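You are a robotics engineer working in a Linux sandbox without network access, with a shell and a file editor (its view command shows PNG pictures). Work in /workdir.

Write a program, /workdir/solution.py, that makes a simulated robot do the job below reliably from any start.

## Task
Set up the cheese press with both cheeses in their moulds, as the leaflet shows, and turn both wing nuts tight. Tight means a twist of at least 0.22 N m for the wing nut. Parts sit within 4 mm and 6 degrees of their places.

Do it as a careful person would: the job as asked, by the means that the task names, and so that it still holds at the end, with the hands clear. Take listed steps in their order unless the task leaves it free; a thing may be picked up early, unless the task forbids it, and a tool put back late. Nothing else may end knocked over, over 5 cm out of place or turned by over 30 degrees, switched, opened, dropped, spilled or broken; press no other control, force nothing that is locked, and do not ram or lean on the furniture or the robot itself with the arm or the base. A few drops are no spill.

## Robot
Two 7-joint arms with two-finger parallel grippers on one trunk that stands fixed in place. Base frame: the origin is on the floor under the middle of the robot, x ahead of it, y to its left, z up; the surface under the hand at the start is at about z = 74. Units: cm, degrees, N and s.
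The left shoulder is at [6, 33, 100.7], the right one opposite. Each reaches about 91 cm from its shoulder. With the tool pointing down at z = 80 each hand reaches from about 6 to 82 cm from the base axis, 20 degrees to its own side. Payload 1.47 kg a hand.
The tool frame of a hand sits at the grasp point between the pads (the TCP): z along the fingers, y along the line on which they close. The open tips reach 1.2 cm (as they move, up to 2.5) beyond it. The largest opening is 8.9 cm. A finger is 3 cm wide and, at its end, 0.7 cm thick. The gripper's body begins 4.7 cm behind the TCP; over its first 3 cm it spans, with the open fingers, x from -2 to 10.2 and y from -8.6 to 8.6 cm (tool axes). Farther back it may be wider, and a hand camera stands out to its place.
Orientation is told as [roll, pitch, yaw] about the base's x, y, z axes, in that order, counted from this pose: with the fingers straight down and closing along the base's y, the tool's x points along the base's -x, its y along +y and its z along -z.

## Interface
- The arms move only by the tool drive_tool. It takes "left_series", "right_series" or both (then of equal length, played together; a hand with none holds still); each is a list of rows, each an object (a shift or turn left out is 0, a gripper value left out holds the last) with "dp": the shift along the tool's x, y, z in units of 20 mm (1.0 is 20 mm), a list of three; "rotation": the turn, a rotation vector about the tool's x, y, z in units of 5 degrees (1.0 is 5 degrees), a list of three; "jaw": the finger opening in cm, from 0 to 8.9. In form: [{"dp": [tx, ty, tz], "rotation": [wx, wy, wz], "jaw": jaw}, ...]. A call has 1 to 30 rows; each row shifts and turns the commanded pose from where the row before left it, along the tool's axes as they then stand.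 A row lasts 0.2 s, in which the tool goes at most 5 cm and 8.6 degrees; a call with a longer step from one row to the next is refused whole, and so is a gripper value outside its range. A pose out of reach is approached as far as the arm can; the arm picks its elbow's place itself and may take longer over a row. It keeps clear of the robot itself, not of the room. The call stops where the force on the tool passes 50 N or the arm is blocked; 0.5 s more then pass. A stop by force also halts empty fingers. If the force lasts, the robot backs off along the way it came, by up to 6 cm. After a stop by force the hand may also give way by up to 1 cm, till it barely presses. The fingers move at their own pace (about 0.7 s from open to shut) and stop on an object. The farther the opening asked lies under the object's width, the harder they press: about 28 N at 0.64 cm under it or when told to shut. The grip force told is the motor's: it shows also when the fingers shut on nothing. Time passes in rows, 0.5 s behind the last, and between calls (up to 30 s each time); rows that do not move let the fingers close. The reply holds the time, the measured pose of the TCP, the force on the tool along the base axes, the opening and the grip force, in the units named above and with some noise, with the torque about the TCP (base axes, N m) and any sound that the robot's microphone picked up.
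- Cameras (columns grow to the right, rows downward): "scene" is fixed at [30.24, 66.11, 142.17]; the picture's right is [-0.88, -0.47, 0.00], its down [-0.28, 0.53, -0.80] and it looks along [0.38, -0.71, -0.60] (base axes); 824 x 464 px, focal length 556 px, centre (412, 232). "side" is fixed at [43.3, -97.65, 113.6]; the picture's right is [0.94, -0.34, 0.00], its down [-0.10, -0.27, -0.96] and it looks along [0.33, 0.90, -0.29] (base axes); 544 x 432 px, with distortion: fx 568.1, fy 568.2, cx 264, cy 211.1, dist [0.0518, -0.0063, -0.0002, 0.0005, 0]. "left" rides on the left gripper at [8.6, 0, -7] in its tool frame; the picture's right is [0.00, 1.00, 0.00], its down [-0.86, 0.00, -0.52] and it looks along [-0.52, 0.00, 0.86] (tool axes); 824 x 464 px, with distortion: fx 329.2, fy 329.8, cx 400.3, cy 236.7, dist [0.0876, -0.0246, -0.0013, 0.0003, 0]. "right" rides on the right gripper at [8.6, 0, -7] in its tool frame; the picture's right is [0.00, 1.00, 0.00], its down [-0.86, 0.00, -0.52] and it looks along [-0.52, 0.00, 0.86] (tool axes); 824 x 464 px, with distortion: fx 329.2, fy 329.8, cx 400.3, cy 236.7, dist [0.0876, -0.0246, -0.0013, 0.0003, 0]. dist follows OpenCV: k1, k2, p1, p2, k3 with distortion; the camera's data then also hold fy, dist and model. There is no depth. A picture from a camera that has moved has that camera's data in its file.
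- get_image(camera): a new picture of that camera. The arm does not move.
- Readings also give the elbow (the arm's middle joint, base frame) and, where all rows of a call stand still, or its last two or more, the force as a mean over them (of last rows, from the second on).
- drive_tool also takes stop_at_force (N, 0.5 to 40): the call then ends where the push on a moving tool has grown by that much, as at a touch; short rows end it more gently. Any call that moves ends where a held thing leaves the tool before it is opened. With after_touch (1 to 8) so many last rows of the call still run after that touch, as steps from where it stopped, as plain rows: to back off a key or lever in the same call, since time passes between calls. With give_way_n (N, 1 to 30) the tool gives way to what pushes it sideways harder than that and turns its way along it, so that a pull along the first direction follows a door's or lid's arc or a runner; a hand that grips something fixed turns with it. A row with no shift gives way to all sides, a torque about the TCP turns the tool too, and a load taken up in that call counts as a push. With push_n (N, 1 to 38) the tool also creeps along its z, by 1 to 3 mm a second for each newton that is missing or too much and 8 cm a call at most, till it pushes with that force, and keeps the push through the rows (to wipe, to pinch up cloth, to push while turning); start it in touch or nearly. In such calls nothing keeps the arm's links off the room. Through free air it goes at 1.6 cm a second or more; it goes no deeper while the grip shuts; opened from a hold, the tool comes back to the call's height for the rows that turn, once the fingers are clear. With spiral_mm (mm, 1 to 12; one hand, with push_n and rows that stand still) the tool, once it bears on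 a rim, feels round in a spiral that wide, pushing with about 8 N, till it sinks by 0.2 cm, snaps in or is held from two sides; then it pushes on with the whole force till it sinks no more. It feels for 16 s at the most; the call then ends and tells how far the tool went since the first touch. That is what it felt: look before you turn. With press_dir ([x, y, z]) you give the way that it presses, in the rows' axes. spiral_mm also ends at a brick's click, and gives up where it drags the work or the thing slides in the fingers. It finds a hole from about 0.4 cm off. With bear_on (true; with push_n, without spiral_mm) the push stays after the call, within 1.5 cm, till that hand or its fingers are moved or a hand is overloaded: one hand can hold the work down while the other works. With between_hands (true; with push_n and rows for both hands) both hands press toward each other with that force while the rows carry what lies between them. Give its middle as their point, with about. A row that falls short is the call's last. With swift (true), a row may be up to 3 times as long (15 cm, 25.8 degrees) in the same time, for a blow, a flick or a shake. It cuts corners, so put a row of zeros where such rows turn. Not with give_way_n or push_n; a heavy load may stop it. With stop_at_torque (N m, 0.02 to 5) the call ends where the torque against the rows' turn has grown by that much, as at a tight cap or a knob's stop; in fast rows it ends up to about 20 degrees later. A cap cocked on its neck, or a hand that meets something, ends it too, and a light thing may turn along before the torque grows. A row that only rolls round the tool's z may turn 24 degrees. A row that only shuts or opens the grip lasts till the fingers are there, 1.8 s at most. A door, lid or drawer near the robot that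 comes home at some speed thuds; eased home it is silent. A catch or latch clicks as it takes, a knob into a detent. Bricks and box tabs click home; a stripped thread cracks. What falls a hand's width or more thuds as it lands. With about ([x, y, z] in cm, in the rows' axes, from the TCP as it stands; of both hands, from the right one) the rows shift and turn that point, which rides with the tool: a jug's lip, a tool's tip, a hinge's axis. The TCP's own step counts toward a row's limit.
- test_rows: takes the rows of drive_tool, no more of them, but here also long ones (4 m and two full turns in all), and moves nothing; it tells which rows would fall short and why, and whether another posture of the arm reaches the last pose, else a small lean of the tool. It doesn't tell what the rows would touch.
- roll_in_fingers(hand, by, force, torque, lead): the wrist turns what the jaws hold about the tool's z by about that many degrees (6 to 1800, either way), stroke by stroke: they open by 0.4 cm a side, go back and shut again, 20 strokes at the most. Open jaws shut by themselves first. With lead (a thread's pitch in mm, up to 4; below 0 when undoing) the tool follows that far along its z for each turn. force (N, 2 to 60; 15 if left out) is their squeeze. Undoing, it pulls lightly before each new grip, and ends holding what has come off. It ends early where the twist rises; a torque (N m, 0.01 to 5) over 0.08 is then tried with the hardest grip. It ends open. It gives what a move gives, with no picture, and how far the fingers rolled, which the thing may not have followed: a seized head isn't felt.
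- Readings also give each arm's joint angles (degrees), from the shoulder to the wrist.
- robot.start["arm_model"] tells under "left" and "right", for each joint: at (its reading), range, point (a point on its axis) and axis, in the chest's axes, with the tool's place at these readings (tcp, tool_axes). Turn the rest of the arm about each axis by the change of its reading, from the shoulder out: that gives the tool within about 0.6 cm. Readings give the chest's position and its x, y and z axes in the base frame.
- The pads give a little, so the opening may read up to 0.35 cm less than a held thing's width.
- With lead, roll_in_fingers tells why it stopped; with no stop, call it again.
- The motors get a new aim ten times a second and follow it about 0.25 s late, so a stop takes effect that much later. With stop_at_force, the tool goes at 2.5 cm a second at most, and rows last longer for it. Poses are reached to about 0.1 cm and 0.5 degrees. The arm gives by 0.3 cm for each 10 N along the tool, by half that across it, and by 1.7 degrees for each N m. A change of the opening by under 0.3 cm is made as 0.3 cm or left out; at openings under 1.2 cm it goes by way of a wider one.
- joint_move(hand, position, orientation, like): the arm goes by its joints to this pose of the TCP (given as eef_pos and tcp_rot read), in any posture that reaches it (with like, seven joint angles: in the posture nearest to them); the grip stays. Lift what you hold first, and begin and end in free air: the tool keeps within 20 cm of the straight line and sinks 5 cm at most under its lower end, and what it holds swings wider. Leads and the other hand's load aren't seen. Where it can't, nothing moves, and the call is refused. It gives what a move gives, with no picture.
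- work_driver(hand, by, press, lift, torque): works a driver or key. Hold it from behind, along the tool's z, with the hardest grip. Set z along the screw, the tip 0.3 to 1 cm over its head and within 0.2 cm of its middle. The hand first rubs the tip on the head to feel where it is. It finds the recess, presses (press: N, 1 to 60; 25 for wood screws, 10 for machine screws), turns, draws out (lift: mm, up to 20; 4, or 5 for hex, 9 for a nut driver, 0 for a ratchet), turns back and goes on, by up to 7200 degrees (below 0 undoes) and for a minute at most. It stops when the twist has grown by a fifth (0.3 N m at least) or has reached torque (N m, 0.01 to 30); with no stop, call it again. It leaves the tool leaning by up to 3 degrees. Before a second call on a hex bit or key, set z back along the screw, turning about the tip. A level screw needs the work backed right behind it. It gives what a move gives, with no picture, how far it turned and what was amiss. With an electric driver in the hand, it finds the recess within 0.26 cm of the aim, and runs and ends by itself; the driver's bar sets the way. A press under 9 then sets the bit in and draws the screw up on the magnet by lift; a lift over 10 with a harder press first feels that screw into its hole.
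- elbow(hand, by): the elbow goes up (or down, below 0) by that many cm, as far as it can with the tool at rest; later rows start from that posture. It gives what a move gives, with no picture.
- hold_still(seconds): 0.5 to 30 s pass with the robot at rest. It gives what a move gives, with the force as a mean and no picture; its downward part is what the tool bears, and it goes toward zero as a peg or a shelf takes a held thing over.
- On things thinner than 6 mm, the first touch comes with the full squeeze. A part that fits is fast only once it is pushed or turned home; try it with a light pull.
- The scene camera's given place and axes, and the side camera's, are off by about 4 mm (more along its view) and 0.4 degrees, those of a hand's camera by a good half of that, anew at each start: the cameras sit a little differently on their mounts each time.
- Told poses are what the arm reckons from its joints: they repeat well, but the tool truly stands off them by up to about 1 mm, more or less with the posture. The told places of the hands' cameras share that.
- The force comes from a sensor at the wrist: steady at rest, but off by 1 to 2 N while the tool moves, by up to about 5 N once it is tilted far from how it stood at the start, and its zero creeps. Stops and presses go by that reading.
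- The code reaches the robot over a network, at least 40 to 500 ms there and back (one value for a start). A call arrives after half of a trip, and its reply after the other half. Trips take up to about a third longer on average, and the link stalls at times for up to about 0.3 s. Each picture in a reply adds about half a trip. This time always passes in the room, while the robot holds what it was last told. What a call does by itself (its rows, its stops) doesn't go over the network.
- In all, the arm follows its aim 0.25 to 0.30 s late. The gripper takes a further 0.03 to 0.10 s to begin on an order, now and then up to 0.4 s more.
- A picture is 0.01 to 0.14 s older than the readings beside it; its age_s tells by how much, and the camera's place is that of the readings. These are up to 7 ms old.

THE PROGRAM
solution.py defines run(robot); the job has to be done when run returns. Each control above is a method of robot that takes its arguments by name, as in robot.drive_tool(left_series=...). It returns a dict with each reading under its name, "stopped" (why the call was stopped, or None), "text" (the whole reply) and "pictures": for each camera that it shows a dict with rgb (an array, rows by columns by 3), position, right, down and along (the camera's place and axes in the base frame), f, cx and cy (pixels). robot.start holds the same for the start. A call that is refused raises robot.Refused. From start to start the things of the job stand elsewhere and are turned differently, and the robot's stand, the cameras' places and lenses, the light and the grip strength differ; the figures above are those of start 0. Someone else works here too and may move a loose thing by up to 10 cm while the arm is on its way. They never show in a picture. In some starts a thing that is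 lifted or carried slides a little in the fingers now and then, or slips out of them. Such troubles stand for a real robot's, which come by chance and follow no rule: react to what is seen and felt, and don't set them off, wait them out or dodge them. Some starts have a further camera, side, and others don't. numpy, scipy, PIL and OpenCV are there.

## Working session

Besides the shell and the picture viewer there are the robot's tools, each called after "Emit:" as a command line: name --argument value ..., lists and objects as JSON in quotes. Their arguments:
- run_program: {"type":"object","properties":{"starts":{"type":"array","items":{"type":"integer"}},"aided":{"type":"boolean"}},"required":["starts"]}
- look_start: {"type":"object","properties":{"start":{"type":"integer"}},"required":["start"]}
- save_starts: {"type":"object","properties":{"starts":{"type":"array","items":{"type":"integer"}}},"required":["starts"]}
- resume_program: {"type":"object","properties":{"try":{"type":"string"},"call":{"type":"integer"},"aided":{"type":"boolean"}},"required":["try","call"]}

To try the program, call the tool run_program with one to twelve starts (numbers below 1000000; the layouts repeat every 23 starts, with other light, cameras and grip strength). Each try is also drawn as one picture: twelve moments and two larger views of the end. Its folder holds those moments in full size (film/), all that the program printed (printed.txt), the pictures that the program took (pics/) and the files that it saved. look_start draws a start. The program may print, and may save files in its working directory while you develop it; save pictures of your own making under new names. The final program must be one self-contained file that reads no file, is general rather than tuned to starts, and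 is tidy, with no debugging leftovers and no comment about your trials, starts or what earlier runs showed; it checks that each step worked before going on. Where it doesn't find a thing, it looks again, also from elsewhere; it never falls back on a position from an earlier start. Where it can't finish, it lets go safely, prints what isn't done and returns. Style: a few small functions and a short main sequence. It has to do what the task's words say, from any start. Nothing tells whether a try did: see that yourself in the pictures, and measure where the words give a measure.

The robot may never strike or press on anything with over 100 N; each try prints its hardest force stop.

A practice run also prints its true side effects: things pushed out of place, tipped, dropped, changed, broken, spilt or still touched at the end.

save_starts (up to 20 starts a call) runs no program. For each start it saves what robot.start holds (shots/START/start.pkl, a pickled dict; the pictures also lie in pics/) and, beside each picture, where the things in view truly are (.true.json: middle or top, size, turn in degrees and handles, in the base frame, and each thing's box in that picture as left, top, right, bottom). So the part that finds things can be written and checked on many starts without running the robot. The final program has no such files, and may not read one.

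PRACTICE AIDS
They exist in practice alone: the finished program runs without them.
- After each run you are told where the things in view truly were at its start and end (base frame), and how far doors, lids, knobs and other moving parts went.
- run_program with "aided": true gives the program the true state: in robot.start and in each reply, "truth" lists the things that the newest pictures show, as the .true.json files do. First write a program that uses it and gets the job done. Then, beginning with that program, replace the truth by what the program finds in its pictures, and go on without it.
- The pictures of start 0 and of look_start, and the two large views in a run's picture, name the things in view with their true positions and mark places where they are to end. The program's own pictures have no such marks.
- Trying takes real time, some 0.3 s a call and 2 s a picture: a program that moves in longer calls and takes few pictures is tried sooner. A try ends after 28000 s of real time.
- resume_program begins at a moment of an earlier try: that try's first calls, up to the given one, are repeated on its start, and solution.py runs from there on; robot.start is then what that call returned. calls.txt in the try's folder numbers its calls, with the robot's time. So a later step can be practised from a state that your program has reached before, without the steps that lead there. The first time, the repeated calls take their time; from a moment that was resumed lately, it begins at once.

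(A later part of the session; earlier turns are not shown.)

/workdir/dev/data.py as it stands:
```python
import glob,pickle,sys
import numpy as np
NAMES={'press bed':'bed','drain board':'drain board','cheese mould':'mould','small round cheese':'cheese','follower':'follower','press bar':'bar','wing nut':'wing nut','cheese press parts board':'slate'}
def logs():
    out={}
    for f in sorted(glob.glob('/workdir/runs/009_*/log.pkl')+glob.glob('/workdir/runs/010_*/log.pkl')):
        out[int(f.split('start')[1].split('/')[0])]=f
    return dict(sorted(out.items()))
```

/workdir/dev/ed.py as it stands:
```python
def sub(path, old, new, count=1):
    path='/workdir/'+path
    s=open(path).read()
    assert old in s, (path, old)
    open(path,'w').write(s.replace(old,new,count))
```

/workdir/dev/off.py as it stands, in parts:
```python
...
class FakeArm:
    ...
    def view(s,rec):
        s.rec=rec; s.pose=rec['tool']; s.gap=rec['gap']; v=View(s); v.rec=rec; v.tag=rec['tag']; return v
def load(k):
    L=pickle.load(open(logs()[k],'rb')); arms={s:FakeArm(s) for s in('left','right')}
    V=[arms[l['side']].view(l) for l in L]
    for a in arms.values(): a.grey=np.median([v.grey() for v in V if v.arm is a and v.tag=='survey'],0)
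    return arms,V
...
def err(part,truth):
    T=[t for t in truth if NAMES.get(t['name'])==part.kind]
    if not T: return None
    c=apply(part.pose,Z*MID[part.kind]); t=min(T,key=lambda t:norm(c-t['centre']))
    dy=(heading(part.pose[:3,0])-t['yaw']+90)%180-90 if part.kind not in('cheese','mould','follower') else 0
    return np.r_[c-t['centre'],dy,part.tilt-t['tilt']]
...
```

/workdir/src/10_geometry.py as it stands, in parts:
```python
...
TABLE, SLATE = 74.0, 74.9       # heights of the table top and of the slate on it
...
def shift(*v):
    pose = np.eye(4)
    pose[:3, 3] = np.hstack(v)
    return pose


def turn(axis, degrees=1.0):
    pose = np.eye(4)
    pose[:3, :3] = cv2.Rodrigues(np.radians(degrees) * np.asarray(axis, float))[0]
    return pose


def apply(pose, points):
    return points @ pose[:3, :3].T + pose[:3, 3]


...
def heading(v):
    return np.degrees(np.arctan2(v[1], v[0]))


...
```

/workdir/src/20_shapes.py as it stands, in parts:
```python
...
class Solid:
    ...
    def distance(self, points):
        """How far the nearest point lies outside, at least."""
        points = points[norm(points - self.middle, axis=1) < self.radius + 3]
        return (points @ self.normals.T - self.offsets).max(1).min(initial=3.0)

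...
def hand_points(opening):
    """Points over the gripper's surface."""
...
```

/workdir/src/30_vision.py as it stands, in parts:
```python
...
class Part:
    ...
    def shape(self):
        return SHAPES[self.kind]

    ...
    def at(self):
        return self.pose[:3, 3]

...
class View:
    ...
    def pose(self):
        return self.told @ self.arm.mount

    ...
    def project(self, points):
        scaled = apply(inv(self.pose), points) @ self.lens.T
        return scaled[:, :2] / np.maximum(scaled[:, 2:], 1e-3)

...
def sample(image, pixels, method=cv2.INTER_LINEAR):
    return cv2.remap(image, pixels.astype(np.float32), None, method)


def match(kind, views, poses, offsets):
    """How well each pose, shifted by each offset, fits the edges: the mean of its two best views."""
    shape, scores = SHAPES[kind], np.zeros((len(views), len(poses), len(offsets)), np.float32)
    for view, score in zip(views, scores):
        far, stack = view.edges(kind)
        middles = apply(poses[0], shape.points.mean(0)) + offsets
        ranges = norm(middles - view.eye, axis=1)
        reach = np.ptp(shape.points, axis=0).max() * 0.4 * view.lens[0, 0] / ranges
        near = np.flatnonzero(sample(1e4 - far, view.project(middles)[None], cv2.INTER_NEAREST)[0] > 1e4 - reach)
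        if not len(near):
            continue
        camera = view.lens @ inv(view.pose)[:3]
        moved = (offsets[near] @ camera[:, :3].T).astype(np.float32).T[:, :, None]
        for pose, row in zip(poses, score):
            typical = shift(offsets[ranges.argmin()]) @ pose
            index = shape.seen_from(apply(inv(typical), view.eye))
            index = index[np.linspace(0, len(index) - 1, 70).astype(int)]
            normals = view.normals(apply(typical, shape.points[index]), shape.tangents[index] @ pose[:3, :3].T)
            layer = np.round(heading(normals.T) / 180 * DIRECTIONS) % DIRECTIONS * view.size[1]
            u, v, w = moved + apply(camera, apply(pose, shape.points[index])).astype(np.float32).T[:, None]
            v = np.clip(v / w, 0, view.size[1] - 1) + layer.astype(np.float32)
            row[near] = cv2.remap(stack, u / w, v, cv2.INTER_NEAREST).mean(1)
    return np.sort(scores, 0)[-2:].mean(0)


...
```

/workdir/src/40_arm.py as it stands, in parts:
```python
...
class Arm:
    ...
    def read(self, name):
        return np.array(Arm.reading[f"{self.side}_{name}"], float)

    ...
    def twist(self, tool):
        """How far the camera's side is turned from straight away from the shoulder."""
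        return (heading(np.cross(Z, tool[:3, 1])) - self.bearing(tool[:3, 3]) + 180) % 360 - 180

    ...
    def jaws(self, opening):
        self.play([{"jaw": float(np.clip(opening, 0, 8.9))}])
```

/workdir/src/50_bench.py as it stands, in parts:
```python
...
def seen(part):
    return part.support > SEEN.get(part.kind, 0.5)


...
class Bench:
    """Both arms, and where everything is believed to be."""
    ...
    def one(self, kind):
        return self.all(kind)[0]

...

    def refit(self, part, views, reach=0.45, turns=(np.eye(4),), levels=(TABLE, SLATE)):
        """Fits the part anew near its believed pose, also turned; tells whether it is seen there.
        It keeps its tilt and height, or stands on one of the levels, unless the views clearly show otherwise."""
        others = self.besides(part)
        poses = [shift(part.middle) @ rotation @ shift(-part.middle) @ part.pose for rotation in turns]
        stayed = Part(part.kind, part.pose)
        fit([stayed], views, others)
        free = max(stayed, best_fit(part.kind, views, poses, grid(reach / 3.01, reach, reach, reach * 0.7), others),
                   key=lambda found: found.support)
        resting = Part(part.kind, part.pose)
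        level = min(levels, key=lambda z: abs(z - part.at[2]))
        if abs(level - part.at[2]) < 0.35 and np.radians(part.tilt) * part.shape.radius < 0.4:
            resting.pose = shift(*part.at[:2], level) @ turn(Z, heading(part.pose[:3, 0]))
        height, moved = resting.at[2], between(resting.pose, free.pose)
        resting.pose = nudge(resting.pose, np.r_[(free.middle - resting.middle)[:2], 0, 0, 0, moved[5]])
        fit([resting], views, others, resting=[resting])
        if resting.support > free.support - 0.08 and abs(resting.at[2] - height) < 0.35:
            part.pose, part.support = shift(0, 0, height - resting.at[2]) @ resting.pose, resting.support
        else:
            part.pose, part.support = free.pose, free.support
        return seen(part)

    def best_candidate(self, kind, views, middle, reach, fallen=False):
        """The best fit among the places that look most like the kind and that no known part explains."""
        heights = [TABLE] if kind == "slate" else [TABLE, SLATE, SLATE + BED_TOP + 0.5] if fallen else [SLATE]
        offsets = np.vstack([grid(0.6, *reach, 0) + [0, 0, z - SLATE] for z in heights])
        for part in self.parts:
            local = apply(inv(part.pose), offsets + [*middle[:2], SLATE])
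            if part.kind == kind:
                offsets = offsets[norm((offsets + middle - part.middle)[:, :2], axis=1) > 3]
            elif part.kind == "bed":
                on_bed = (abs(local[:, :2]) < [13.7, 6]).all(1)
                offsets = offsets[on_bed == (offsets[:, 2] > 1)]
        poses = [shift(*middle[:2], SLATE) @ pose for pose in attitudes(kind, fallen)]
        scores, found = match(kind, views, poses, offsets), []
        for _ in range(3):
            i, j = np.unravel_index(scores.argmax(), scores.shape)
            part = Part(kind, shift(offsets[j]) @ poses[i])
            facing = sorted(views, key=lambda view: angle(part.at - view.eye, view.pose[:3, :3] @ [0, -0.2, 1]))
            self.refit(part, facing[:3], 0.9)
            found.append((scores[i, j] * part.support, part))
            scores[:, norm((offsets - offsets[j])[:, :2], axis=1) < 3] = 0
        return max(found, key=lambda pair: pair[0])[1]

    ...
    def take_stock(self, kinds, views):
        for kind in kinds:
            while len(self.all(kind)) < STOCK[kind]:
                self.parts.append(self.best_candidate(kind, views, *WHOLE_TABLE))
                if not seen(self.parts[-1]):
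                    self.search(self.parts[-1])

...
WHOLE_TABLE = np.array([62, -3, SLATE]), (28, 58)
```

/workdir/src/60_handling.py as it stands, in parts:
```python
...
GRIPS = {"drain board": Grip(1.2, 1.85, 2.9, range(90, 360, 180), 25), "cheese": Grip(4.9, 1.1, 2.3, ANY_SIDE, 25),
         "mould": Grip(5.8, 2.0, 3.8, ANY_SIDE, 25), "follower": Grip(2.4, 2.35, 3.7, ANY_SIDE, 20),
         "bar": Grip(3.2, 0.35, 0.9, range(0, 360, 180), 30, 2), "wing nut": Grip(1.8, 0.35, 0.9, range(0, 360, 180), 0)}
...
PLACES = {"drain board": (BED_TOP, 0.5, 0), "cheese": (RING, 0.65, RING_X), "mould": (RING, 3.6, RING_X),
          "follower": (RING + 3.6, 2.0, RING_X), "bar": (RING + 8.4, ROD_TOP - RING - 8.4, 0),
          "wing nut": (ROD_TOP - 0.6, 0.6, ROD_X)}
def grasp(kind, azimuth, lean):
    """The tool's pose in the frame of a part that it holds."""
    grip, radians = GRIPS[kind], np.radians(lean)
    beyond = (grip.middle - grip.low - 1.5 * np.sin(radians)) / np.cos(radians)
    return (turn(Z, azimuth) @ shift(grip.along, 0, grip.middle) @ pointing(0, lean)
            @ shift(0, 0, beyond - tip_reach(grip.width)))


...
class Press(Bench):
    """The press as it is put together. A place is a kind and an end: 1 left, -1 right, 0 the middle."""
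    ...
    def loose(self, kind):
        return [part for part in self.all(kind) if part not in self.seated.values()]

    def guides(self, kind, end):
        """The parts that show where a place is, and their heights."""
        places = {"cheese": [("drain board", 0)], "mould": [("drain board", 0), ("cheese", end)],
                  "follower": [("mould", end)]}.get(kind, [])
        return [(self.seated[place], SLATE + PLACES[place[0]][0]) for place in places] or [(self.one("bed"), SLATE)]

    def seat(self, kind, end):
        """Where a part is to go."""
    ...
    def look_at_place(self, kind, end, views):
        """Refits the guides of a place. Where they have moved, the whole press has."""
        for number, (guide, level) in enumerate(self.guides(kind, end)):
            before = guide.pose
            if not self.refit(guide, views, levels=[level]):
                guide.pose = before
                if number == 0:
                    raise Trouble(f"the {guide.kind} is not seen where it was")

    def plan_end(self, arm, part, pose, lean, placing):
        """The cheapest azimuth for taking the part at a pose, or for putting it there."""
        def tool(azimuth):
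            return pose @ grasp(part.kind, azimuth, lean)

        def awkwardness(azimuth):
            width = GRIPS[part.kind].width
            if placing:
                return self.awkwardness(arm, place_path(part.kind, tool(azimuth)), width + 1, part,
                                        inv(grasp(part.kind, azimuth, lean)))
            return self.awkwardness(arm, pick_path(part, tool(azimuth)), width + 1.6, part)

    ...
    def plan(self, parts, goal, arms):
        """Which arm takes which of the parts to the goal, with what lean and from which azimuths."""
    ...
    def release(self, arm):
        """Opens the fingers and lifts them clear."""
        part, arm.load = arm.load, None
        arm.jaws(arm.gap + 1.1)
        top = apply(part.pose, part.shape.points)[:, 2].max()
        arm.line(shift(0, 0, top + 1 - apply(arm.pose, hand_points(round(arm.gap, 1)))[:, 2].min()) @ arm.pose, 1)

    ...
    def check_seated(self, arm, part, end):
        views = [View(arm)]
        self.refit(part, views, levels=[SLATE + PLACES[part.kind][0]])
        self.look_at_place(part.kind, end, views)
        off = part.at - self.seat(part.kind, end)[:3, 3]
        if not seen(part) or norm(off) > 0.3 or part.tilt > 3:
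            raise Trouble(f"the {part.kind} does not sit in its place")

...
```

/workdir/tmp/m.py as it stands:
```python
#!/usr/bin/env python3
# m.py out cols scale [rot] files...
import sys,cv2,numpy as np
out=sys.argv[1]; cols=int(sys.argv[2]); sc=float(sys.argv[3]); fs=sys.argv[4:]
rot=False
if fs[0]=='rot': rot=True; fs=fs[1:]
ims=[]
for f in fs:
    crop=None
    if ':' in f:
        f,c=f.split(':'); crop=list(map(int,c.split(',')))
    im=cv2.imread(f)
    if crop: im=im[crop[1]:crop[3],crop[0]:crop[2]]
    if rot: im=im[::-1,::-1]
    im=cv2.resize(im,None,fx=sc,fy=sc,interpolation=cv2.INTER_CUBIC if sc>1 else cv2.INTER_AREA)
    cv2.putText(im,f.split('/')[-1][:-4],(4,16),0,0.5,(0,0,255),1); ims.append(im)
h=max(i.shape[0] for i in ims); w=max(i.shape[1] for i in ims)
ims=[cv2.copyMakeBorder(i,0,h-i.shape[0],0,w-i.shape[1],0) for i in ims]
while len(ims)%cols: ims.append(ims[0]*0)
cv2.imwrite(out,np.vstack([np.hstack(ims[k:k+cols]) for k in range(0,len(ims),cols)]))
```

Emit:
run_program --starts '[0,1,3]' --aided true

```text
start 0: the program ran to its end; ended at 168 s after 74 calls; force stops 0; side effects: none; picture: runs/013_start0/film.png
truly, at the start (base frame, cm): press bed middle [67.9, -11.1, 82.4], turned 87.0 degrees; drain board middle [50.1, -3.7, 76.8], turned -9.0 degrees; cheese mould middle [73.0, 11.3, 77.7], turned 93.0 degrees; small round cheese middle [64.0, 11.5, 76.7], turned -90.0 degrees; follower middle [74.5, -29.5, 77.3], turned -90.0 degrees; cheese mould middle [81.7, 26.1, 77.7], turned -3.0 degrees; small round cheese middle [63.1, 28.0, 76.7], turned -120.0 degrees; follower middle [63.8, -30.8, 77.3], turned -68.0 degrees; press bar middle [77.5, -41.0, 75.7], turned -17.0 degrees; wing nut middle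 [46.5, 6.9, 74.9], turned -31.0 degrees; wing nut middle [53.2, -24.6, 75.8], turned 83.0 degrees; cheese press parts board middle [65.5, -9.5, 74.4], turned -90.0 degrees
truly, at the end (base frame, cm): press bed middle [67.9, -11.1, 82.4], turned 87.0 degrees; drain board middle [67.8, -11.1, 79.5], turned -93.0 degrees; cheese mould middle [73.0, 11.3, 77.7], turned 93.0 degrees; small round cheese middle [67.6, -15.9, 80.4], turned -64.0 degrees; follower middle [74.5, -29.5, 77.3], turned -90.0 degrees; cheese mould middle [81.7, 26.1, 77.7], turned -3.0 degrees; small round cheese middle [63.1, 28.0, 76.7], turned -120.0 degrees; follower middle [63.8, -30.8, 77.3], turned -68.0 degrees; press bar middle [77.5, -41.0, 75.7], turned -17.0 degrees; wing nut middle [46.5, 6.9, 74.9], turned -31.0 degrees; wing nut middle [53.3, -24.3, 75.8], turned 83.0 degrees; cheese press parts board middle [65.5, -9.5, 74.4], turned -90.0 degrees; cheese press leaflet middle [93.0, -9.8, 87.3], turned -89.0 degrees; sponge middle [58.5, -75.5, 89.6]
74 trouble plan no way to take the cheese to its place
 recent call last):
  File "solution.py", line 1037, in run
    try: (EXPERIMENT if 'EXPERIMENT' in globals() else final_run)(robot)
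         ~~~~~~~~~~~~~~~~~~~~~~~~~~~~~~~~~~~~~~~~~~~~~~~~~~~~~~~~^^^^^^^
  File "solution.py", line 953, in run
    press.fit_part(kind, end)
    ~~~~~~~~~~~~~~^^^^^^^^^^^
  File "solution.py", line 990, in f
    try: r=inner(s,*a,**k)
           ~~~~~^^^^^^^^^^
  File "solution.py", line 936, in fit_part
    arm, part, lean, taking, putting = self.plan(self.loose(kind), self.seat(kind, end), self.arms)
                                       ~~~~~~~~~^^^^^^^^^^^^^^^^^^^^^^^^^^^^^^^^^^^^^^^^^^^^^^^^^^^
  File "solution.py", line 990, in f
    try: r=inner(s,*a,**k)
           ~~~~~^^^^^^^^^^
  File "solution.py", line 871, in plan
    raise Trouble(f"no way to take the {parts[0].kind} to its place")
<run_path>.Trouble: no way to take the cheese to its place

calls 74 sim 167.4 real 211

start 1: the program ran to its end; ended at 323 s after 145 calls; force stops 0; side effects: none; picture: runs/013_start1/film.png
truly, at the start (base frame, cm): press bed middle [64.0, 0.5, 82.4], turned -90.0 degrees; drain board middle [44.7, -0.9, 76.8], turned 111.0 degrees; cheese mould middle [67.7, 22.2, 77.7], turned 50.0 degrees; small round cheese middle [59.0, 21.5, 76.7], turned -90.0 degrees; follower middle [72.5, -18.5, 77.3], turned 73.0 degrees; cheese mould middle [71.6, 36.5, 77.7], turned 169.0 degrees; small round cheese middle [59.0, 38.2, 76.7], turned -76.0 degrees; follower middle [60.0, -19.5, 77.3], turned -90.0 degrees; press bar middle [66.0, -34.9, 75.7], turned 154.0 degrees; wing nut middle [51.0, 33.5, 75.8], turned -142.0 degrees; wing nut middle [42.3, -16.1, 75.0], turned -72.0 degrees; cheese press parts board middle [60.5, 0.5, 74.4], turned -90.0 degrees
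truly, at the end (base frame, cm): press bed middle [64.0, 0.5, 82.4], turned -90.0 degrees; drain board middle [64.1, 0.5, 79.5], turned 90.0 degrees; cheese mould middle [64.1, -4.3, 81.4], turned -11.0 degrees; small round cheese middle [64.0, 5.3, 80.4], turned -75.0 degrees; follower middle [72.5, -18.5, 77.3], turned 73.0 degrees; cheese mould middle [64.1, 5.3, 81.4], turned -129.0 degrees; small round cheese middle [64.1, -4.3, 80.4], turned -43.0 degrees; follower middle [60.0, -19.5, 77.3], turned -90.0 degrees; press bar middle [66.0, -34.9, 75.7], turned 154.0 degrees; wing nut middle [51.2, 33.6, 75.8], turned -142.0 degrees; wing nut middle [42.3, -16.1, 75.0], turned -72.0 degrees; cheese press parts board middle [60.5, 0.5, 74.4], turned -90.0 degrees; cheese press leaflet middle [88.3, -2.4, 87.3], turned -90.0 degrees; sponge middle [53.5, -65.5, 89.6]; coffee bean beaker middle [39.0, -75.0, 92.0], turned 90.0 degrees
31 search wing nut
145 trouble check_seated the mould does not sit in its place
Traceback (most recent call last):
  File "solution.py", line 1037, in run
    try: (EXPERIMENT if 'EXPERIMENT' in globals() else final_run)(robot)
         ~~~~~~~~~~~~~~~~~~~~~~~~~~~~~~~~~~~~~~~~~~~~~~~~~~~~~~~~^^^^^^^
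  File "solution.py", line 953, in run
    press.fit_part(kind, end)
    ~~~~~~~~~~~~~~^^^^^^^^^^^
  File "solution.py", line 990, in f
    try: r=inner(s,*a,**k)
           ~~~~~^^^^^^^^^^
  File "solution.py", line 940, in fit_part
    self.check_seated(arm, part, end)
    ~~~~~~~~~~~~~~~~~^^^^^^^^^^^^^^^^
  File "solution.py", line 990, in f
    try: r=inner(s,*a,**k)
           ~~~~~^^^^^^^^^^
  File "solution.py", line 933, in check_seated
    raise Trouble(f"the {part.kind} does not sit in its place")
<run_path>.Trouble: the mould does not sit in its place

calls 145 sim 322.9 real 384

start 3: the program ran to its end; ended at 167 s after 73 calls; force stops 0; side effects: none; picture: runs/013_start3/film.png
truly, at the start (base frame, cm): press bed middle [62.2, -10.4, 82.4], turned -92.0 degrees; drain board middle [45.4, -3.7, 76.8], turned -155.0 degrees; cheese mould middle [69.8, 10.6, 77.7], turned 77.0 degrees; small round cheese middle [61.5, 8.0, 76.7], turned 90.0 degrees; follower middle [69.3, -30.3, 77.3], turned -71.0 degrees; cheese mould middle [78.2, 22.3, 77.4], turned 149.0 degrees; small round cheese middle [61.0, 19.9, 76.7], turned 76.0 degrees; follower middle [57.5, -30.3, 77.3], turned -92.0 degrees; press bar middle [63.5, -46.9, 75.7], turned -32.0 degrees; wing nut middle [52.7, 13.7, 75.8], turned -122.0 degrees; wing nut middle [49.8, -31.5, 75.8], turned 102.0 degrees; cheese press parts board middle [58.7, -10.3, 74.4], turned -92.0 degrees
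truly, at the end (base frame, cm): press bed middle [62.2, -10.4, 82.4], turned -92.0 degrees; drain board middle [62.1, -10.4, 79.5], turned 88.0 degrees; cheese mould middle [69.8, 10.6, 77.7], turned 77.0 degrees; small round cheese middle [62.1, -15.2, 80.4], turned -58.0 degrees; follower middle [69.3, -30.3, 77.3], turned -71.0 degrees; cheese mould middle [78.2, 22.3, 77.4], turned 149.0 degrees; small round cheese middle [61.0, 19.9, 76.7], turned 76.0 degrees; follower middle [57.5, -30.3, 77.3], turned -92.0 degrees; press bar middle [63.5, -46.9, 75.7], turned -32.0 degrees; wing nut middle [52.8, 13.9, 75.8], turned -122.0 degrees; wing nut middle [49.8, -31.7, 75.8], turned 102.0 degrees; cheese press parts board middle [58.7, -10.3, 74.4], turned -92.0 degrees; cheese press leaflet middle [88.0, -8.4, 87.3], turned -90.0 degrees
73 trouble plan no way to take the cheese to its place
 recent call last):
  File "solution.py", line 1037, in run
    try: (EXPERIMENT if 'EXPERIMENT' in globals() else final_run)(robot)
         ~~~~~~~~~~~~~~~~~~~~~~~~~~~~~~~~~~~~~~~~~~~~~~~~~~~~~~~~^^^^^^^
  File "solution.py", line 953, in run
    press.fit_part(kind, end)
    ~~~~~~~~~~~~~~^^^^^^^^^^^
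  File "solution.py", line 990, in f
    try: r=inner(s,*a,**k)
           ~~~~~^^^^^^^^^^
  File "solution.py", line 936, in fit_part
    arm, part, lean, taking, putting = self.plan(self.loose(kind), self.seat(kind, end), self.arms)
                                       ~~~~~~~~~^^^^^^^^^^^^^^^^^^^^^^^^^^^^^^^^^^^^^^^^^^^^^^^^^^^
  File "solution.py", line 990, in f
    try: r=inner(s,*a,**k)
           ~~~~~^^^^^^^^^^
  File "solution.py", line 871, in plan
    raise Trouble(f"no way to take the {parts[0].kind} to its place")
<run_path>.Trouble: no way to take the cheese to its place

calls 73 sim 166.5 real 211
```

```bash
cd /workdir; cut -c1-200 runs/013_start1/log.txt | grep -v "^ *[0-9]* *[0-9]* *\. joint" | grep -v "pick$\|insert$\|release$\|check_seated$" | head -75;  python3 tmp/m.py tmp/a.png 3 0.5 $(ls runs/013_start1/v*.jpg | tail -9)
```

```text
  18    31  candidate bed [64.33  0.47 74.9 ] y89.9 t0.0 s0.47 err [ 0.33 -0.03  0.05] yaw -0.1 tilt 0
  18    31  candidate drain board [44.52 -0.98 74.9 ] y111.2 t0.0 s0.65 err [-0.18 -0.08  0.  ] yaw 0.2 tilt 0
  31    61  refit bed [63.99  0.41 74.9 ] y89.9 t0.0 s0.63 err [-0.01 -0.09  0.05] yaw -0.1 tilt 0
  31    61  refit drain board [44.66 -0.95 74.9 ] y111.1 t0.0 s0.83 err [-0.04 -0.05 -0.  ] yaw 0.1 tilt 0
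  31    61  candidate slate [60.56 34.2  74.  ] y89.8 t0.0 s0.62 err [ 0.06 33.7   0.05] yaw -0.2 tilt 0
  31    61  candidate cheese [59.09 38.22 74.9 ] y-2.9 t0.0 s0.91 err [0.09 0.02 0.  ] yaw 0.0 tilt 0
  31    61  candidate cheese [59.04 21.47 74.9 ] y0.2 t0.0 s0.89 err [ 0.04 -0.03  0.  ] yaw 0.0 tilt 0
  31    61  candidate mould [67.74 22.15 74.9 ] y-2.2 t0.0 s0.72 err [ 0.04 -0.05  0.  ] yaw 0.0 tilt 0
  31    61  candidate mould [71.69 36.46 74.9 ] y-2.1 t0.0 s0.71 err [ 0.09 -0.04  0.  ] yaw 0.0 tilt 0
  31    61  candidate follower [ 72.43 -18.65  74.9 ] y-0.3 t0.0 s0.83 err [-0.07 -0.15  0.  ] yaw 0.0 tilt 0
  31    61  candidate follower [ 59.93 -19.6   74.9 ] y1.9 t0.0 s0.80 err [-0.07 -0.1   0.  ] yaw 0.0 tilt 0
  31    61  candidate bar [ 65.91 -35.04  74.9 ] y153.8 t0.0 s0.90 err [-0.09 -0.14 -0.  ] yaw -0.2 tilt 0
  31    61  candidate wing nut [51.82 32.55 75.8 ] y-142.0 t90.0 s0.84 err [ 0.08 -0.01  0.  ] yaw -0.0 tilt 90
  31    61  candidate wing nut [ 43.7  -15.29  75.8 ] y-81.7 t90.0 s0.48 err [0.22 0.63 0.8 ] yaw -9.7 tilt 131
  31    61  search wing nut
  38    96    candidate wing nut [ 43.07 -15.84  76.07] y-71.7 t129.4 s0.75 err [-0.1  -0.04  0.31] yaw 0.3 tilt 131
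  38    96  == drain board 0
  38    96    plan right [44.66 -0.95 74.9 ] (25, 270, 270)
  43   108      refit drain board [44.68 -1.   74.9 ] y111.1 t0.0 s0.83 err [-0.02 -0.1   0.  ] yaw 0.1 tilt 0
  52   124      refit drain board [60.3   0.29 80.08] y89.9 t0.0 s0.83 err [-0.   -0.11 -0.02] yaw -0.1 tilt 0
  52   124      refit bed [63.99  0.37 74.9 ] y89.9 t0.0 s0.71 err [-0.01 -0.13  0.05] yaw -0.1 tilt 0
  55   129      . drive r {'stop_at_force': 3} [63.25, 0.41, 82.39] gap 1.19 27.6 F [-0.7, -0.9, -0.5] T [0.13, -0.11, 0.04] stopped in row 12 (right hand): the force on the tool changed by as much as
  55   132      feel left 0.52 drain board [64.05  0.37 77.62] y89.9 t0.1 s0.83 err [-0.06 -0.13  0.02] yaw -0.1 tilt 0
  58   134      refit drain board [64.05  0.39 77.6 ] y89.9 t0.0 s0.81 err [-0.05 -0.11  0.  ] yaw -0.1 tilt 0
  58   134      refit bed [63.98  0.38 74.9 ] y89.8 t0.0 s0.57 err [-0.02 -0.12  0.05] yaw -0.2 tilt 0
  58   134  == cheese -1
  58   134    plan left [59.09 38.22 74.9 ] (38, 345, 285)
  65   156      refit cheese [58.97 38.14 74.9 ] y-3.2 t0.0 s0.86 err [-0.03 -0.06  0.  ] yaw 0.0 tilt 0
  74   175      refit cheese [60.43 -5.4  81.2 ] y29.6 t0.0 s0.81 err [-0.07 -0.2   0.  ] yaw 0.0 tilt 0
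  74   175      refit drain board [64.03  0.37 77.6 ] y89.9 t0.0 s0.74 err [-0.07 -0.13  0.  ] yaw -0.1 tilt 0
  77   179      . drive l {'stop_at_force': 3} [62.88, -4.64, 82.49] gap 4.76 27.5 F [0.1, 0.0, 0.6] T [-0.03, 0.03, -0.02] stopped in row 14 (left hand): the force on the tool changed by as much as  
  77   182      feel left 0.54 cheese [64.04 -4.38 78.64] y29.7 t0.1 s0.81 err [-0.06 -0.18  0.04] yaw 0.0 tilt 0
  80   185      refit cheese [64.05 -4.39 78.6 ] y29.7 t0.0 s0.86 err [-0.05 -0.19  0.  ] yaw 0.0 tilt 0
  80   185      refit drain board [64.04  0.39 77.6 ] y89.8 t0.0 s0.76 err [-0.06 -0.11  0.  ] yaw -0.2 tilt 0
  80   185  == cheese 1
  80   185    plan left [59.04 21.47 74.9 ] (38, 330, 255)
  86   202      refit cheese [58.96 21.46 74.9 ] y0.2 t0.0 s0.86 err [-0.04 -0.04  0.  ] yaw 0.0 tilt 0
  95   219      refit cheese [60.61  6.1  81.25] y15.5 t0.0 s0.81 err [-0.09 -0.1  -0.05] yaw 0.0 tilt 1
  95   219      refit drain board [63.98  0.38 77.6 ] y89.6 t0.0 s0.73 err [-0.12 -0.12  0.  ] yaw -0.4 tilt 0
  98   223      . drive l {'stop_at_force': 3} [62.78, 5.53, 82.47] gap 4.79 28.1 F [0.4, -0.1, 0.4] T [-0.02, 0.06, -0.02] stopped in row 14 (left hand): the force on the tool changed by as much as  
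  98   227      feel left 0.47 cheese [63.99  5.19 78.57] y15.0 t0.1 s0.81 err [-0.11 -0.12 -0.03] yaw 0.0 tilt 1
 101   230      refit cheese [63.97  5.16 78.6 ] y14.5 t0.0 s0.86 err [-0.03 -0.14  0.  ] yaw 0.0 tilt 0
 101   230      refit drain board [63.97  0.38 77.6 ] y89.8 t0.0 s0.79 err [-0.13 -0.12  0.  ] yaw -0.2 tilt 0
 101   230  == mould -1
 101   230    plan left [67.74 22.15 74.9 ] (25, 345, 195)
 107   241      refit mould [67.74 22.1  74.9 ] y0.4 t0.0 s0.87 err [ 0.04 -0.1   0.  ] yaw 0.0 tilt 0
 116   258      refit mould [63.07 -0.77 84.39] y-59.9 t0.7 s0.80 err [-0.03 -0.1   0.19] yaw 0.0 tilt 0
 116   258      refit drain board [64.01  0.45 78.05] y90.4 t4.9 s0.77 err [-0.23 -0.13  0.44] yaw 0.4 tilt 0
 116   258      refit cheese [64.07 -4.39 78.6 ] y30.2 t0.0 s0.79 err [-0.03 -0.19  0.  ] yaw 0.0 tilt 0
 120   269      . drive l {'stop_at_force': 3} [64.0, -4.11, 83.17] gap 5.75 27.8 F [0.2, 0.1, 0.2] T [-0.01, -0.03, 0.0] stopped in row 6 (left hand): the force on the tool changed by as much as w 
 120   271      feel left 0.70 mould [64.06 -4.49 78.79] y-59.9 t0.2 s0.80 err [-0.03 -0.19  0.19] yaw 0.0 tilt 0
 123   274      refit mould [64.08 -4.46 78.6 ] y-61.6 t0.0 s0.70 err [-0.02 -0.16  0.  ] yaw 0.0 tilt 0
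 123   274      refit drain board [64.09  0.4  77.71] y89.8 t0.3 s0.83 err [-0.02 -0.11  0.11] yaw -0.2 tilt 0
 123   274      refit cheese [64.07 -4.39 78.6 ] y30.2 t0.0 s0.00 err [-0.03 -0.09  0.  ] yaw 0.0 tilt 0
 123   274  == mould 1
 123   274    plan left [71.69 36.46 74.9 ] (25, 0, 330)
 129   288      refit mould [71.66 36.43 74.9 ] y-2.2 t0.0 s0.82 err [ 0.06 -0.07  0.  ] yaw 0.0 tilt 0
 138   306      refit mould [62.16  1.99 84.14] y58.5 t0.0 s0.69 err [ 0.06 -0.11 -0.06] yaw 0.0 tilt 1
 138   306      refit drain board [64.08  0.43 77.6 ] y89.9 t0.0 s0.70 err [-0.02 -0.07  0.  ] yaw -0.1 tilt 0
 138   306      refit cheese [64.09  5.24 78.6 ] y14.6 t0.0 s0.82 err [ 0.09 -0.06  0.  ] yaw 0.0 tilt 0
 142   317      . drive l {'stop_at_force': 3} [63.93, 4.88, 83.11] gap 5.71 28.1 F [0.4, -0.3, 0.9] T [-0.03, 0.02, 0.01] stopped in row 8 (left hand): the force on the tool changed by as much as w 
 142   320      feel left 0.49 mould [64.16  5.21 78.58] y58.4 t0.1 s0.69 err [ 0.06 -0.08 -0.02] yaw 0.0 tilt 1
 145   323      refit mould [64.18  5.22 78.8 ] y57.3 t0.1 s0.90 err [ 0.08 -0.07  0.2 ] yaw 0.0 tilt 0
 145   323      refit drain board [64.07  0.42 77.6 ] y89.8 t0.0 s0.80 err [-0.03 -0.08  0.  ] yaw -0.2 tilt 0
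 145   323      refit cheese [63.77  5.59 78.6 ] y14.2 t0.0 s0.57 err [-0.23  0.29  0.  ] yaw 0.0 tilt 0
 145   323      TROUBLE in check_seated the mould does not sit in its place
 145   323  Traceback (most recent call last):
  File "solution.py", line 1037, in run
    try: (EXPERIMENT if 'EXPERIMENT' in globals() else final_run)(robot)
         ~~~~~~~~~~~~~~~~~~~~~~~~~~~~~~~~~~~~~~~~~~~~~~~~~~~~~~~~^^^^^^^
  File "solution.py", line 953, in run
    press.fit_part(kind, end)
    ~~~~~~~~~~~~~~^^^^^^^^^^^
  File "solution.py", line 990, in f
    try: r=inner(s,*a,**k)
```

View /workdir/tmp/a.png

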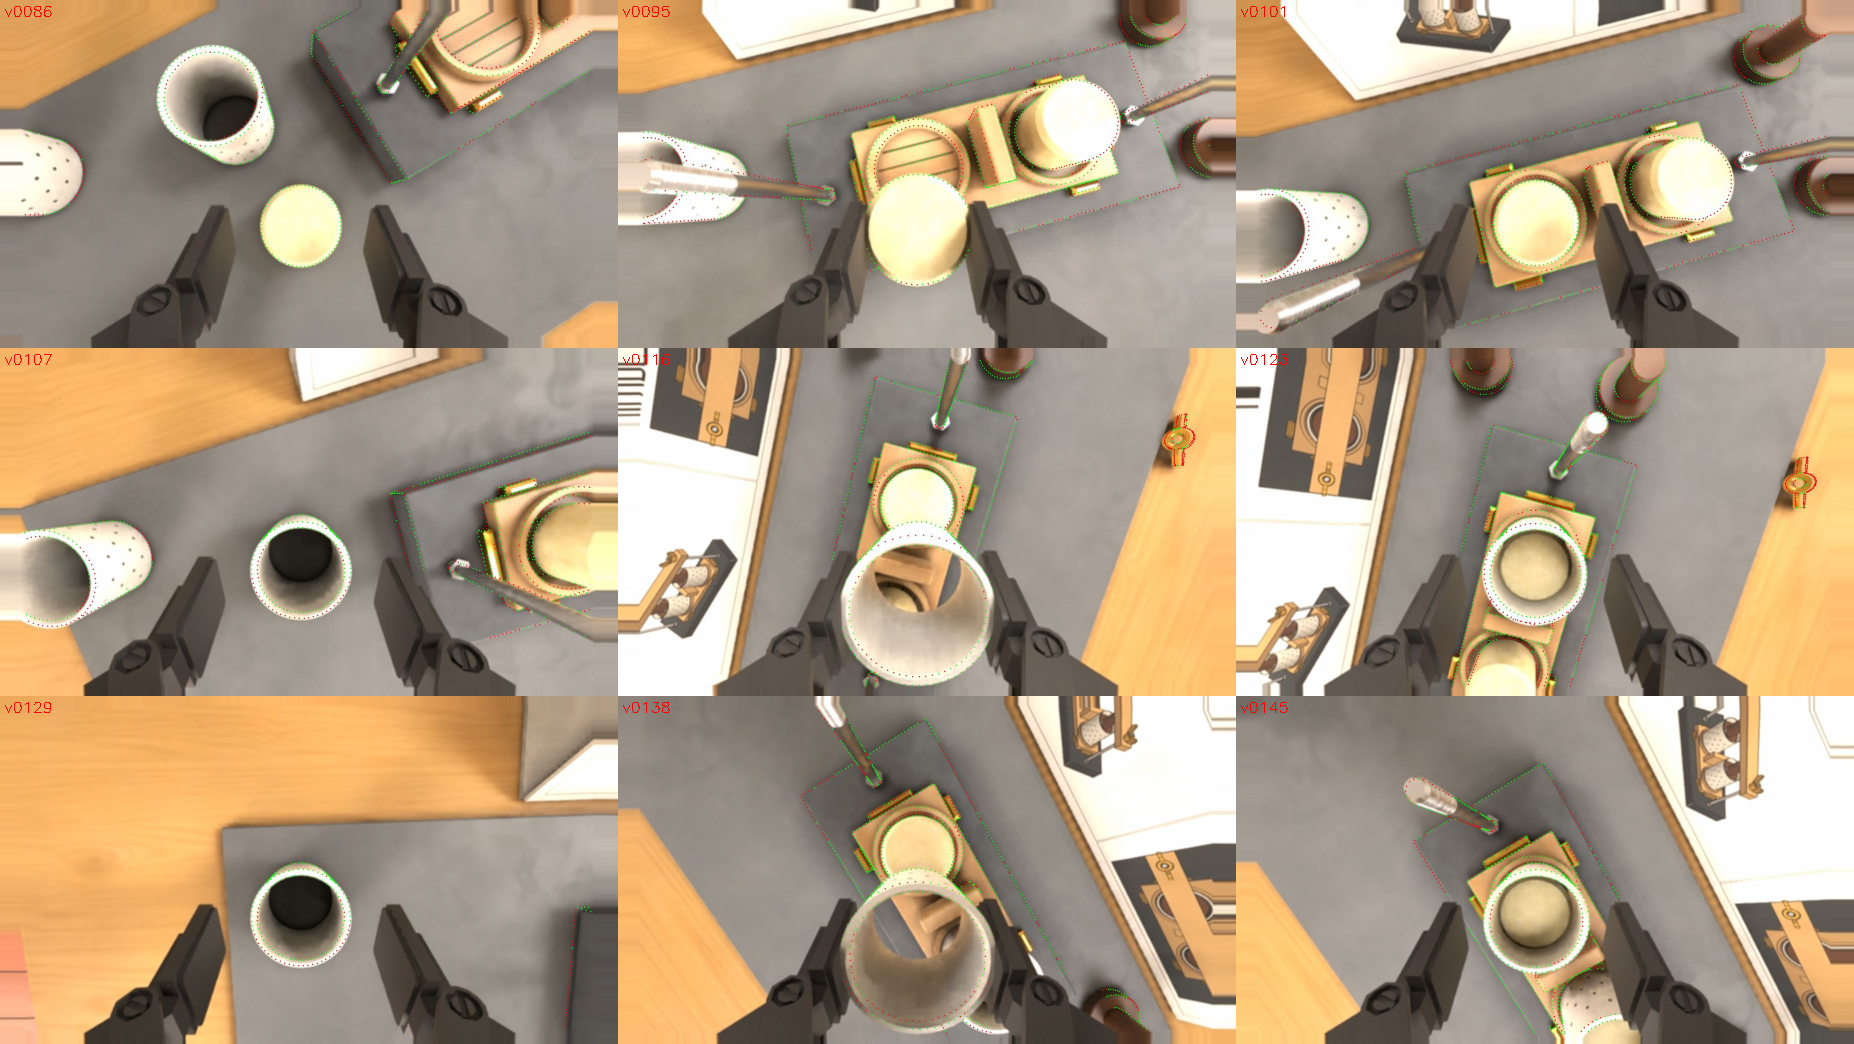

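```bash
cd /workdir && cat > dev/sim.py <<'E'
exec(open('/workdir/dev/off.py').read())
import re
class FakeRobot: pass
def layouts():
    out={};N={'cheese mould':'mould','cheese press parts b':'slate','drain board':'drain board','follower':'follower','press bar':'bar','press bed':'bed','small round cheese':'cheese','wing nut':'wing nut'}
    for l in open('/workdir/tmp/lay.txt'):
        if not l.startswith(' '): k=int(l.split()[0]); out[k]=[]; continue
        m=re.match(r'\s+(.*?) \[(.*?)\] \[(.*?)\] (\S+) (\S+)',l)
        if not m or m[1] not in N: continue
        out[k].append((N[m[1]],np.array(eval(m[2])),float(m[4]),float(m[5])))
    out[15].append(('slate',np.array([65.5,-9.5,74.4]),-90,0)); out[19].append(('slate',np.array([64.4,5.3,74.4]),-91,0))
    return out
LAY=layouts()
def world(k):
    r=FakeRobot(); r.start=pickle.load(open(f'/workdir/shots/{k}/start.pkl','rb')); p=Press(r)
    for kind,c,yaw,tilt in LAY[k]:
        if kind in('slate','bed'): yaw%=180
        if kind=='wing nut': pose=shift(c)@turn(Z,yaw)@turn(X,tilt)@shift(0,0,-1.2)
        elif kind=='slate': pose=shift(c[0],c[1],74)@turn(Z,yaw)
        else: pose=shift(c[0],c[1],74.9)@turn(Z,yaw)
        p.parts.append(Part(kind,pose,1))
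    p.parts.append(Part('leaflet',p.one('slate').pose))
    return p
E
cat > tmp/p1.py <<'E'
exec(open('/workdir/dev/sim.py').read())
STEPS = [("drain board", 0), ("cheese", -1), ("cheese", 1), ("mould", -1), ("mould", 1), ("follower", 1),("follower", -1), ("bar", 0)]
for k in map(int,sys.argv[1:]):
    p=world(k); row=[]; t=time.time()
    for kind,end in STEPS:
        goal=p.seat(kind,end)
        try:
            arm,part,lean,a,b=p.plan(p.loose(kind),goal,p.arms); row.append('%s%d/%d/%d'%(arm.side[0],lean,arm.twist(part.pose@grasp(kind,a,lean)),arm.twist(goal@grasp(kind,b,lean))))
        except Trouble:
            part=p.loose(kind)[0]; arm=p.arms[0 if part.at[1]>p.one('bed').at[1] else 1]
            row.append('FAIL %s '%kind+' '.join('%d:%.0f,%.0f'%(l,p.plan_end(arm,part,part.pose,l,False)[0],p.plan_end(arm,part,goal,l,True)[0]) for l in (0,12,25,38)))
        part.pose=goal; p.seated[kind,end]=part
    print(k,'%.0fs'%(time.time()-t),*row,flush=True)
E
export OMP_NUM_THREADS=1; (python3 tmp/p1.py $(seq 0 2 22) > tmp/o1.txt 2>&1 &  python3 tmp/p1.py $(seq 1 2 22) > tmp/o2.txt 2>&1; wait); cat tmp/o1.txt tmp/o2.txt
```

```text
0 24s r25/48/-22 l38/5/51 l38/5/14 l30/5/-39 l25/2/74 r20/4/3 r25/27/-18 r30/-10/66
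2 26s r25/-19/-25 l38/0/49 l38/-49/12 l25/-6/-41 l25/-1/87 r20/6/1 r25/13/-21 r30/27/64
4 21s r25/72/-21 l38/-5/56 l38/3/20 l25/-20/-34 l25/4/80 r20/-2/4 r20/7/-32 r30/-28/68
6 23s r25/43/-31 l38/6/42 l38/2/4 l25/-9/-48 l25/-21/80 r25/4/-4 r25/0/-28 r30/-13/58
8 20s l25/-57/26 l38/-36/45 l38/-17/7 l25/1/-45 l25/-6/82 r20/1/-7 r25/-1/-30 r30/-29/55
10 19s l25/19/30 l38/28/49 l38/-4/11 l25/-4/-41 l25/2/86 r20/1/-3 r25/0/-26 r30/18/59
12 22s l25/-51/33 l38/-12/51 l38/8/14 l25/1/-39 l25/-42/89 r20/14/0 r25/-1/-22 r30/1/63
14 21s r25/49/-39 l38/-12/36 l38/7/0 l25/-15/-53 l25/-4/74 r20/-7/3 r25/7/-35 r30/-66/50
16 24s r25/-10/-24 l38/0/49 l38/-20/12 l25/-1/-41 l25/-6/72 r20/3/2 r25/-3/-20 r30/16/65
18 22s l25/-23/25 l38/-23/44 l38/-40/6 l25/6/-46 l25/-61/81 r20/0/-6 r25/7/-30 r30/-4/55
20 20s l25/27/17 l38/-29/37 l38/30/-1 l25/-14/-53 l25/-2/73 r20/6/1 r25/7/-37 r30/7/49
22 19s r25/60/-26 l38/32/51 l38/-24/14 l25/0/-39 l25/0/89 r20/-6/0 r25/7/-22 r30/-61/63
1 19s r25/-19/-30 l38/23/48 l38/-18/10 l25/0/-42 l25/0/85 r20/0/-3 r25/0/-26 r30/-23/59
3 25s r25/79/-24 l38/0/54 l38/-36/17 l25/6/-36 l25/7/92 r20/-5/2 r20/1/-34 r30/-18/65
5 24s l25/-63/27 l38/2/46 l38/-21/8 l30/-12/-44 l25/-1/84 r20/2/-1 r25/19/-24 r30/-75/61
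7 20s l25/-13/29 l38/-8/48 l38/-47/10 l25/-4/-42 l25/-4/85 r20/0/-3 r25/3/-26 r30/4/59
9 22s r25/-48/-22 l38/-31/55 l38/-7/19 l25/-45/-35 l25/7/79 r20/-3/4 r20/-2/-32 r30/3/67
11 21s r25/-4/-22 l38/22/58 l38/-12/21 l25/0/-32 l25/1/96 r20/-2/3 r20/7/-33 r30/-10/67
13 24s l25/29/27 l38/-3/46 l38/-5/8 l25/-4/-44 l25/-5/84 r20/-3/-1 r25/3/-24 r30/-12/61
15 28s r25/-15/-20 l38/-27/52 l38/5/16 l30/2/-38 l25/-1/76 r20/-3/5 r25/22/-16 r30/4/69
17 22s r25/-37/-15 l38/26/60 l38/-11/24 l25/-20/-30 l20/2/99 r20/0/-4 r25/1/-11 r30/32/74
19 22s l25/29/23 l38/5/42 l38/2/4 l25/0/-48 l20/26/79 r25/-3/-5 r25/-1/-29 r30/-5/56
21 18s r25/60/-38 l38/13/42 l38/-12/4 l25/-7/-48 l25/-2/79 r20/6/3 r25/-2/-34 r30/-14/51
```

```bash
cd /workdir && cat >> dev/sim.py <<'E'
def restore(path):
    st=pickle.load(open(path,'rb')); r=FakeRobot(); r.start=dict(pickle.load(open('/workdir/shots/0/start.pkl','rb')),arm_model=st['model']); p=Press(r)
    p.parts=[Part(*x) for x in st['parts']]; p.seated={k:p.parts[i] for k,i in st['seated'].items()}
    for x,(m,g) in zip(p.arms,st['arms']): x.mount,x.grey=m,g
    return p
def rooms(p,points,without=()):
    out={'table':points[:,2].min()-TABLE}
    for part in p.parts:
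        if part not in without:
            local=apply(inv(part.pose),points); r=min(s.distance(local) for s in part.shape.solids)
            if r<1.5: out[part.kind+'%.0f'%part.at[1]]=round(r,2)
    return out
E
cat > tmp/p2.py <<'E'
exec(open('/workdir/dev/sim.py').read())
p=restore(sys.argv[1])
for x in p.parts: print(x.kind,x.at,'%.1f %.1f %.2f'%(heading(x.pose[:3,0]),x.tilt,x.support))
arm=p.arms[0]; part=p.loose('cheese')[0]; goal=p.seat('cheese',1)
for l in (0,12,25,30,38,45):
    print(l,p.plan_end(arm,part,part.pose,l,False),p.plan_end(arm,part,goal,l,True))
for l in (12,25,38):
    print(l,[ '%d:%.1f'%(az,min(rooms(p,apply(goal@grasp('cheese',az,l),hand_points(5.9)),[part]).values())) for az in range(0,360,15)])
E
python3 tmp/p2.py runs/013_start0/ck0074.pkl
```

```text
bed [ 67.88 -11.03  74.9 ] 87.2 0.0 0.56
drain board [ 67.86 -11.16  77.6 ] 87.2 0.0 0.80
slate [ 65.57 -26.85  74.  ] 90.1 0.0 0.77
cheese [ 67.65 -15.93  78.6 ] 28.8 0.0 0.86
cheese [63.07 27.98 74.9 ] 2.3 0.0 0.96
mould [81.66 26.07 74.9 ] -1.4 0.0 0.86
mould [73.01 11.3  74.9 ] 0.6 0.0 0.88
follower [ 74.64 -29.5   74.9 ] -0.1 0.0 0.84
follower [ 63.9 -30.8  74.9] -0.2 0.0 0.78
bar [ 77.59 -41.05  75.07] 163.5 4.0 0.83
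wing nut [ 52.11 -24.48  75.8 ] 83.5 90.0 0.74
wing nut [47.13  7.84 74.81] -30.5 88.4 0.74
leaflet [ 65.57 -26.85  74.  ] 90.1 0.0 0.00
0 (inf, None) (inf, None)
12 (inf, None) (inf, None)
25 (inf, None) (inf, None)
30 (inf, None) (inf, None)
38 (inf, None) (np.float64(3.8763778215741724), 255)
45 (inf, None) (np.float64(3.65851637706329), 255)
12 ['0:0.4', '15:0.4', '30:0.6', '45:0.1', '60:-0.2', '75:-0.3', '90:-0.1', '105:-0.1', '120:0.1', '135:-0.2', '150:0.1', '165:-0.1', '180:-0.1', '195:-0.1', '210:0.1', '225:-0.2', '240:0.1', '255:-0.2', '270:-0.1', '285:-0.3', '300:-0.2', '315:0.1', '330:0.6', '345:0.4']
25 ['0:1.3', '15:1.1', '30:0.5', '45:-0.1', '60:-0.3', '75:-0.3', '90:-0.1', '105:-0.1', '120:-0.1', '135:-0.2', '150:-0.1', '165:-0.2', '180:-0.1', '195:-0.2', '210:-0.1', '225:-0.2', '240:-0.1', '255:-0.1', '270:-0.1', '285:-0.3', '300:-0.3', '315:-0.1', '330:0.5', '345:1.1']
38 ['0:1.2', '15:0.7', '30:0.2', '45:-0.3', '60:-0.3', '75:-0.3', '90:-0.1', '105:0.3', '120:-0.1', '135:-0.3', '150:-0.2', '165:-0.3', '180:-0.1', '195:-0.3', '210:-0.2', '225:-0.3', '240:-0.1', '255:0.3', '270:-0.1', '285:-0.3', '300:-0.3', '315:-0.3', '330:0.2', '345:0.7']
```

```bash
cd /workdir && python3 - <<'E'
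exec(open('/workdir/dev/ed.py').read())
sub('src/30_vision.py','''    """How well each pose, shifted by each offset, fits the edges: the mean of its two best views."""
''','''    """How well each pose, shifted by each offset, fits the edges: the mean of its two best views.
    No view holds the whole slate, so for it all views count."""
''')
sub('src/30_vision.py','''        near = np.flatnonzero(sample(1e4 - far, view.project(middles)[None], cv2.INTER_NEAREST)[0] > 1e4 - reach)
''','''        near = sample(1e4 - far, view.project(middles)[None], cv2.INTER_NEAREST)[0] > 1e4 - reach
        near = np.flatnonzero(near | (kind == "slate"))
''')
sub('src/30_vision.py','''    return np.sort(scores, 0)[-2:].mean(0)''','''    return np.sort(scores, 0)[0 if kind == "slate" else -2:].mean(0)''')
sub('src/50_bench.py','''            self.refit(part, facing[:3], 0.9)''','''            self.refit(part, views if kind == "slate" else facing[:3], 0.9)''')
sub('src/50_bench.py','''                self.parts.append(self.best_candidate(kind, views, *WHOLE_TABLE))
''','''                area = (self.one("bed").at, (15, 20)) if kind == "slate" else WHOLE_TABLE
                self.parts.append(self.best_candidate(kind, views, *area))
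''')
sub('src/50_bench.py','''levels=(TABLE, SLATE)):''','''levels=(TABLE, SLATE), doubt=0.08):''')
sub('src/50_bench.py','''free.support - 0.08 and''','''free.support - doubt and''')
sub('src/60_handling.py','''        arm.jaws(arm.gap + 1.1)''','''        arm.jaws(GRIPS[part.kind].width + 0.8)''')
sub('src/60_handling.py','''tool(azimuth)), width + 1, part,''','''tool(azimuth)), width + 0.8, part,''')
sub('src/60_handling.py','''            if not self.refit(guide, views, levels=[level]):''','''            if not self.refit(guide, views, levels=[level], doubt=0.3):''')
sub('src/60_handling.py','''        self.refit(part, views, levels=[SLATE + PLACES[part.kind][0]])
        self.look_at_place(part.kind, end, views)
        off = part.at - self.seat(part.kind, end)[:3, 3]
        if not seen(part) or norm(off) > 0.3 or part.tilt > 3:''','''        self.refit(part, views, levels=[SLATE + PLACES[part.kind][0]], doubt=0.15)
        guide, level = self.guides(part.kind, end)[0]
        self.refit(guide, views, levels=[level], doubt=0.3)
        off = part.at - self.seat(part.kind, end)[:3, 3]
        if not seen(part) or norm(off[:2]) > 0.3 or abs(off[2]) > 0.35 or part.tilt > 3:''')
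E
cat > tmp/t10.py <<'E'
exec(open('dev/off.py').read())
for k in map(int,sys.argv[1:]):
    arms,V=load(k); S=[v for v in V if v.tag=='survey']; tr=S[0].rec['truth']
    M,P=pickle.load(open(f'tmp/cal_{k}.pkl','rb'))
    for s in arms: arms[s].mount=M[s]
    b=Bench.__new__(Bench); b.parts=[Part(*p) for p in P if p[0] in('bed','drain board')]; b.arms=list(arms.values()); t=time.time()
    p=b.best_candidate('slate',S,b.one('bed').at,(15,20))
    print(k,'%.1fs'%(time.time()-t),p.at,p.support,err(p,tr),flush=True)
E
export OMP_NUM_THREADS=1; (python3 tmp/t10.py 1 3 4 5 6 10 12 > tmp/o1.txt 2>&1 &  python3 tmp/t10.py 14 15 17 19 20 21 > tmp/o2.txt 2>&1; wait); cat tmp/o1.txt tmp/o2.txt
```

```text
1 2.2s [ 60.46 -16.78  74.  ] 0.58519787 None
3 2.4s [59.28  9.4  74.  ] 0.60305375 None
4 2.4s [59.01  3.48 74.  ] 0.5588984 None
5 2.7s [ 65.47 -13.05  74.  ] 0.6795434 None
6 2.6s [65.49 -8.61 74.  ] 0.6690674 [ -0.01 -14.11   0.05  -0.04   0.  ]
10 2.4s [ 59.65 -12.87  74.  ] 0.64962554 None
12 2.2s [60.52  9.84 74.  ] 0.7308659 None
14 2.2s [60.51 -4.45 74.  ] 0.96842355 None
15 2.3s [65.52  6.03 74.  ] 0.74107754 None
17 2.3s [59.74  0.61 74.  ] 0.9196905 None
19 2.5s [64.11 -7.9  74.  ] 0.59518427 [ -0.29 -13.2    0.05   0.16   0.  ]
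20 2.3s [60.55 -6.96 74.  ] 0.6113841 [  0.05 -17.46   0.05  -0.01   0.  ]
21 2.4s [60.4  12.84 74.  ] 0.6560525 None
```

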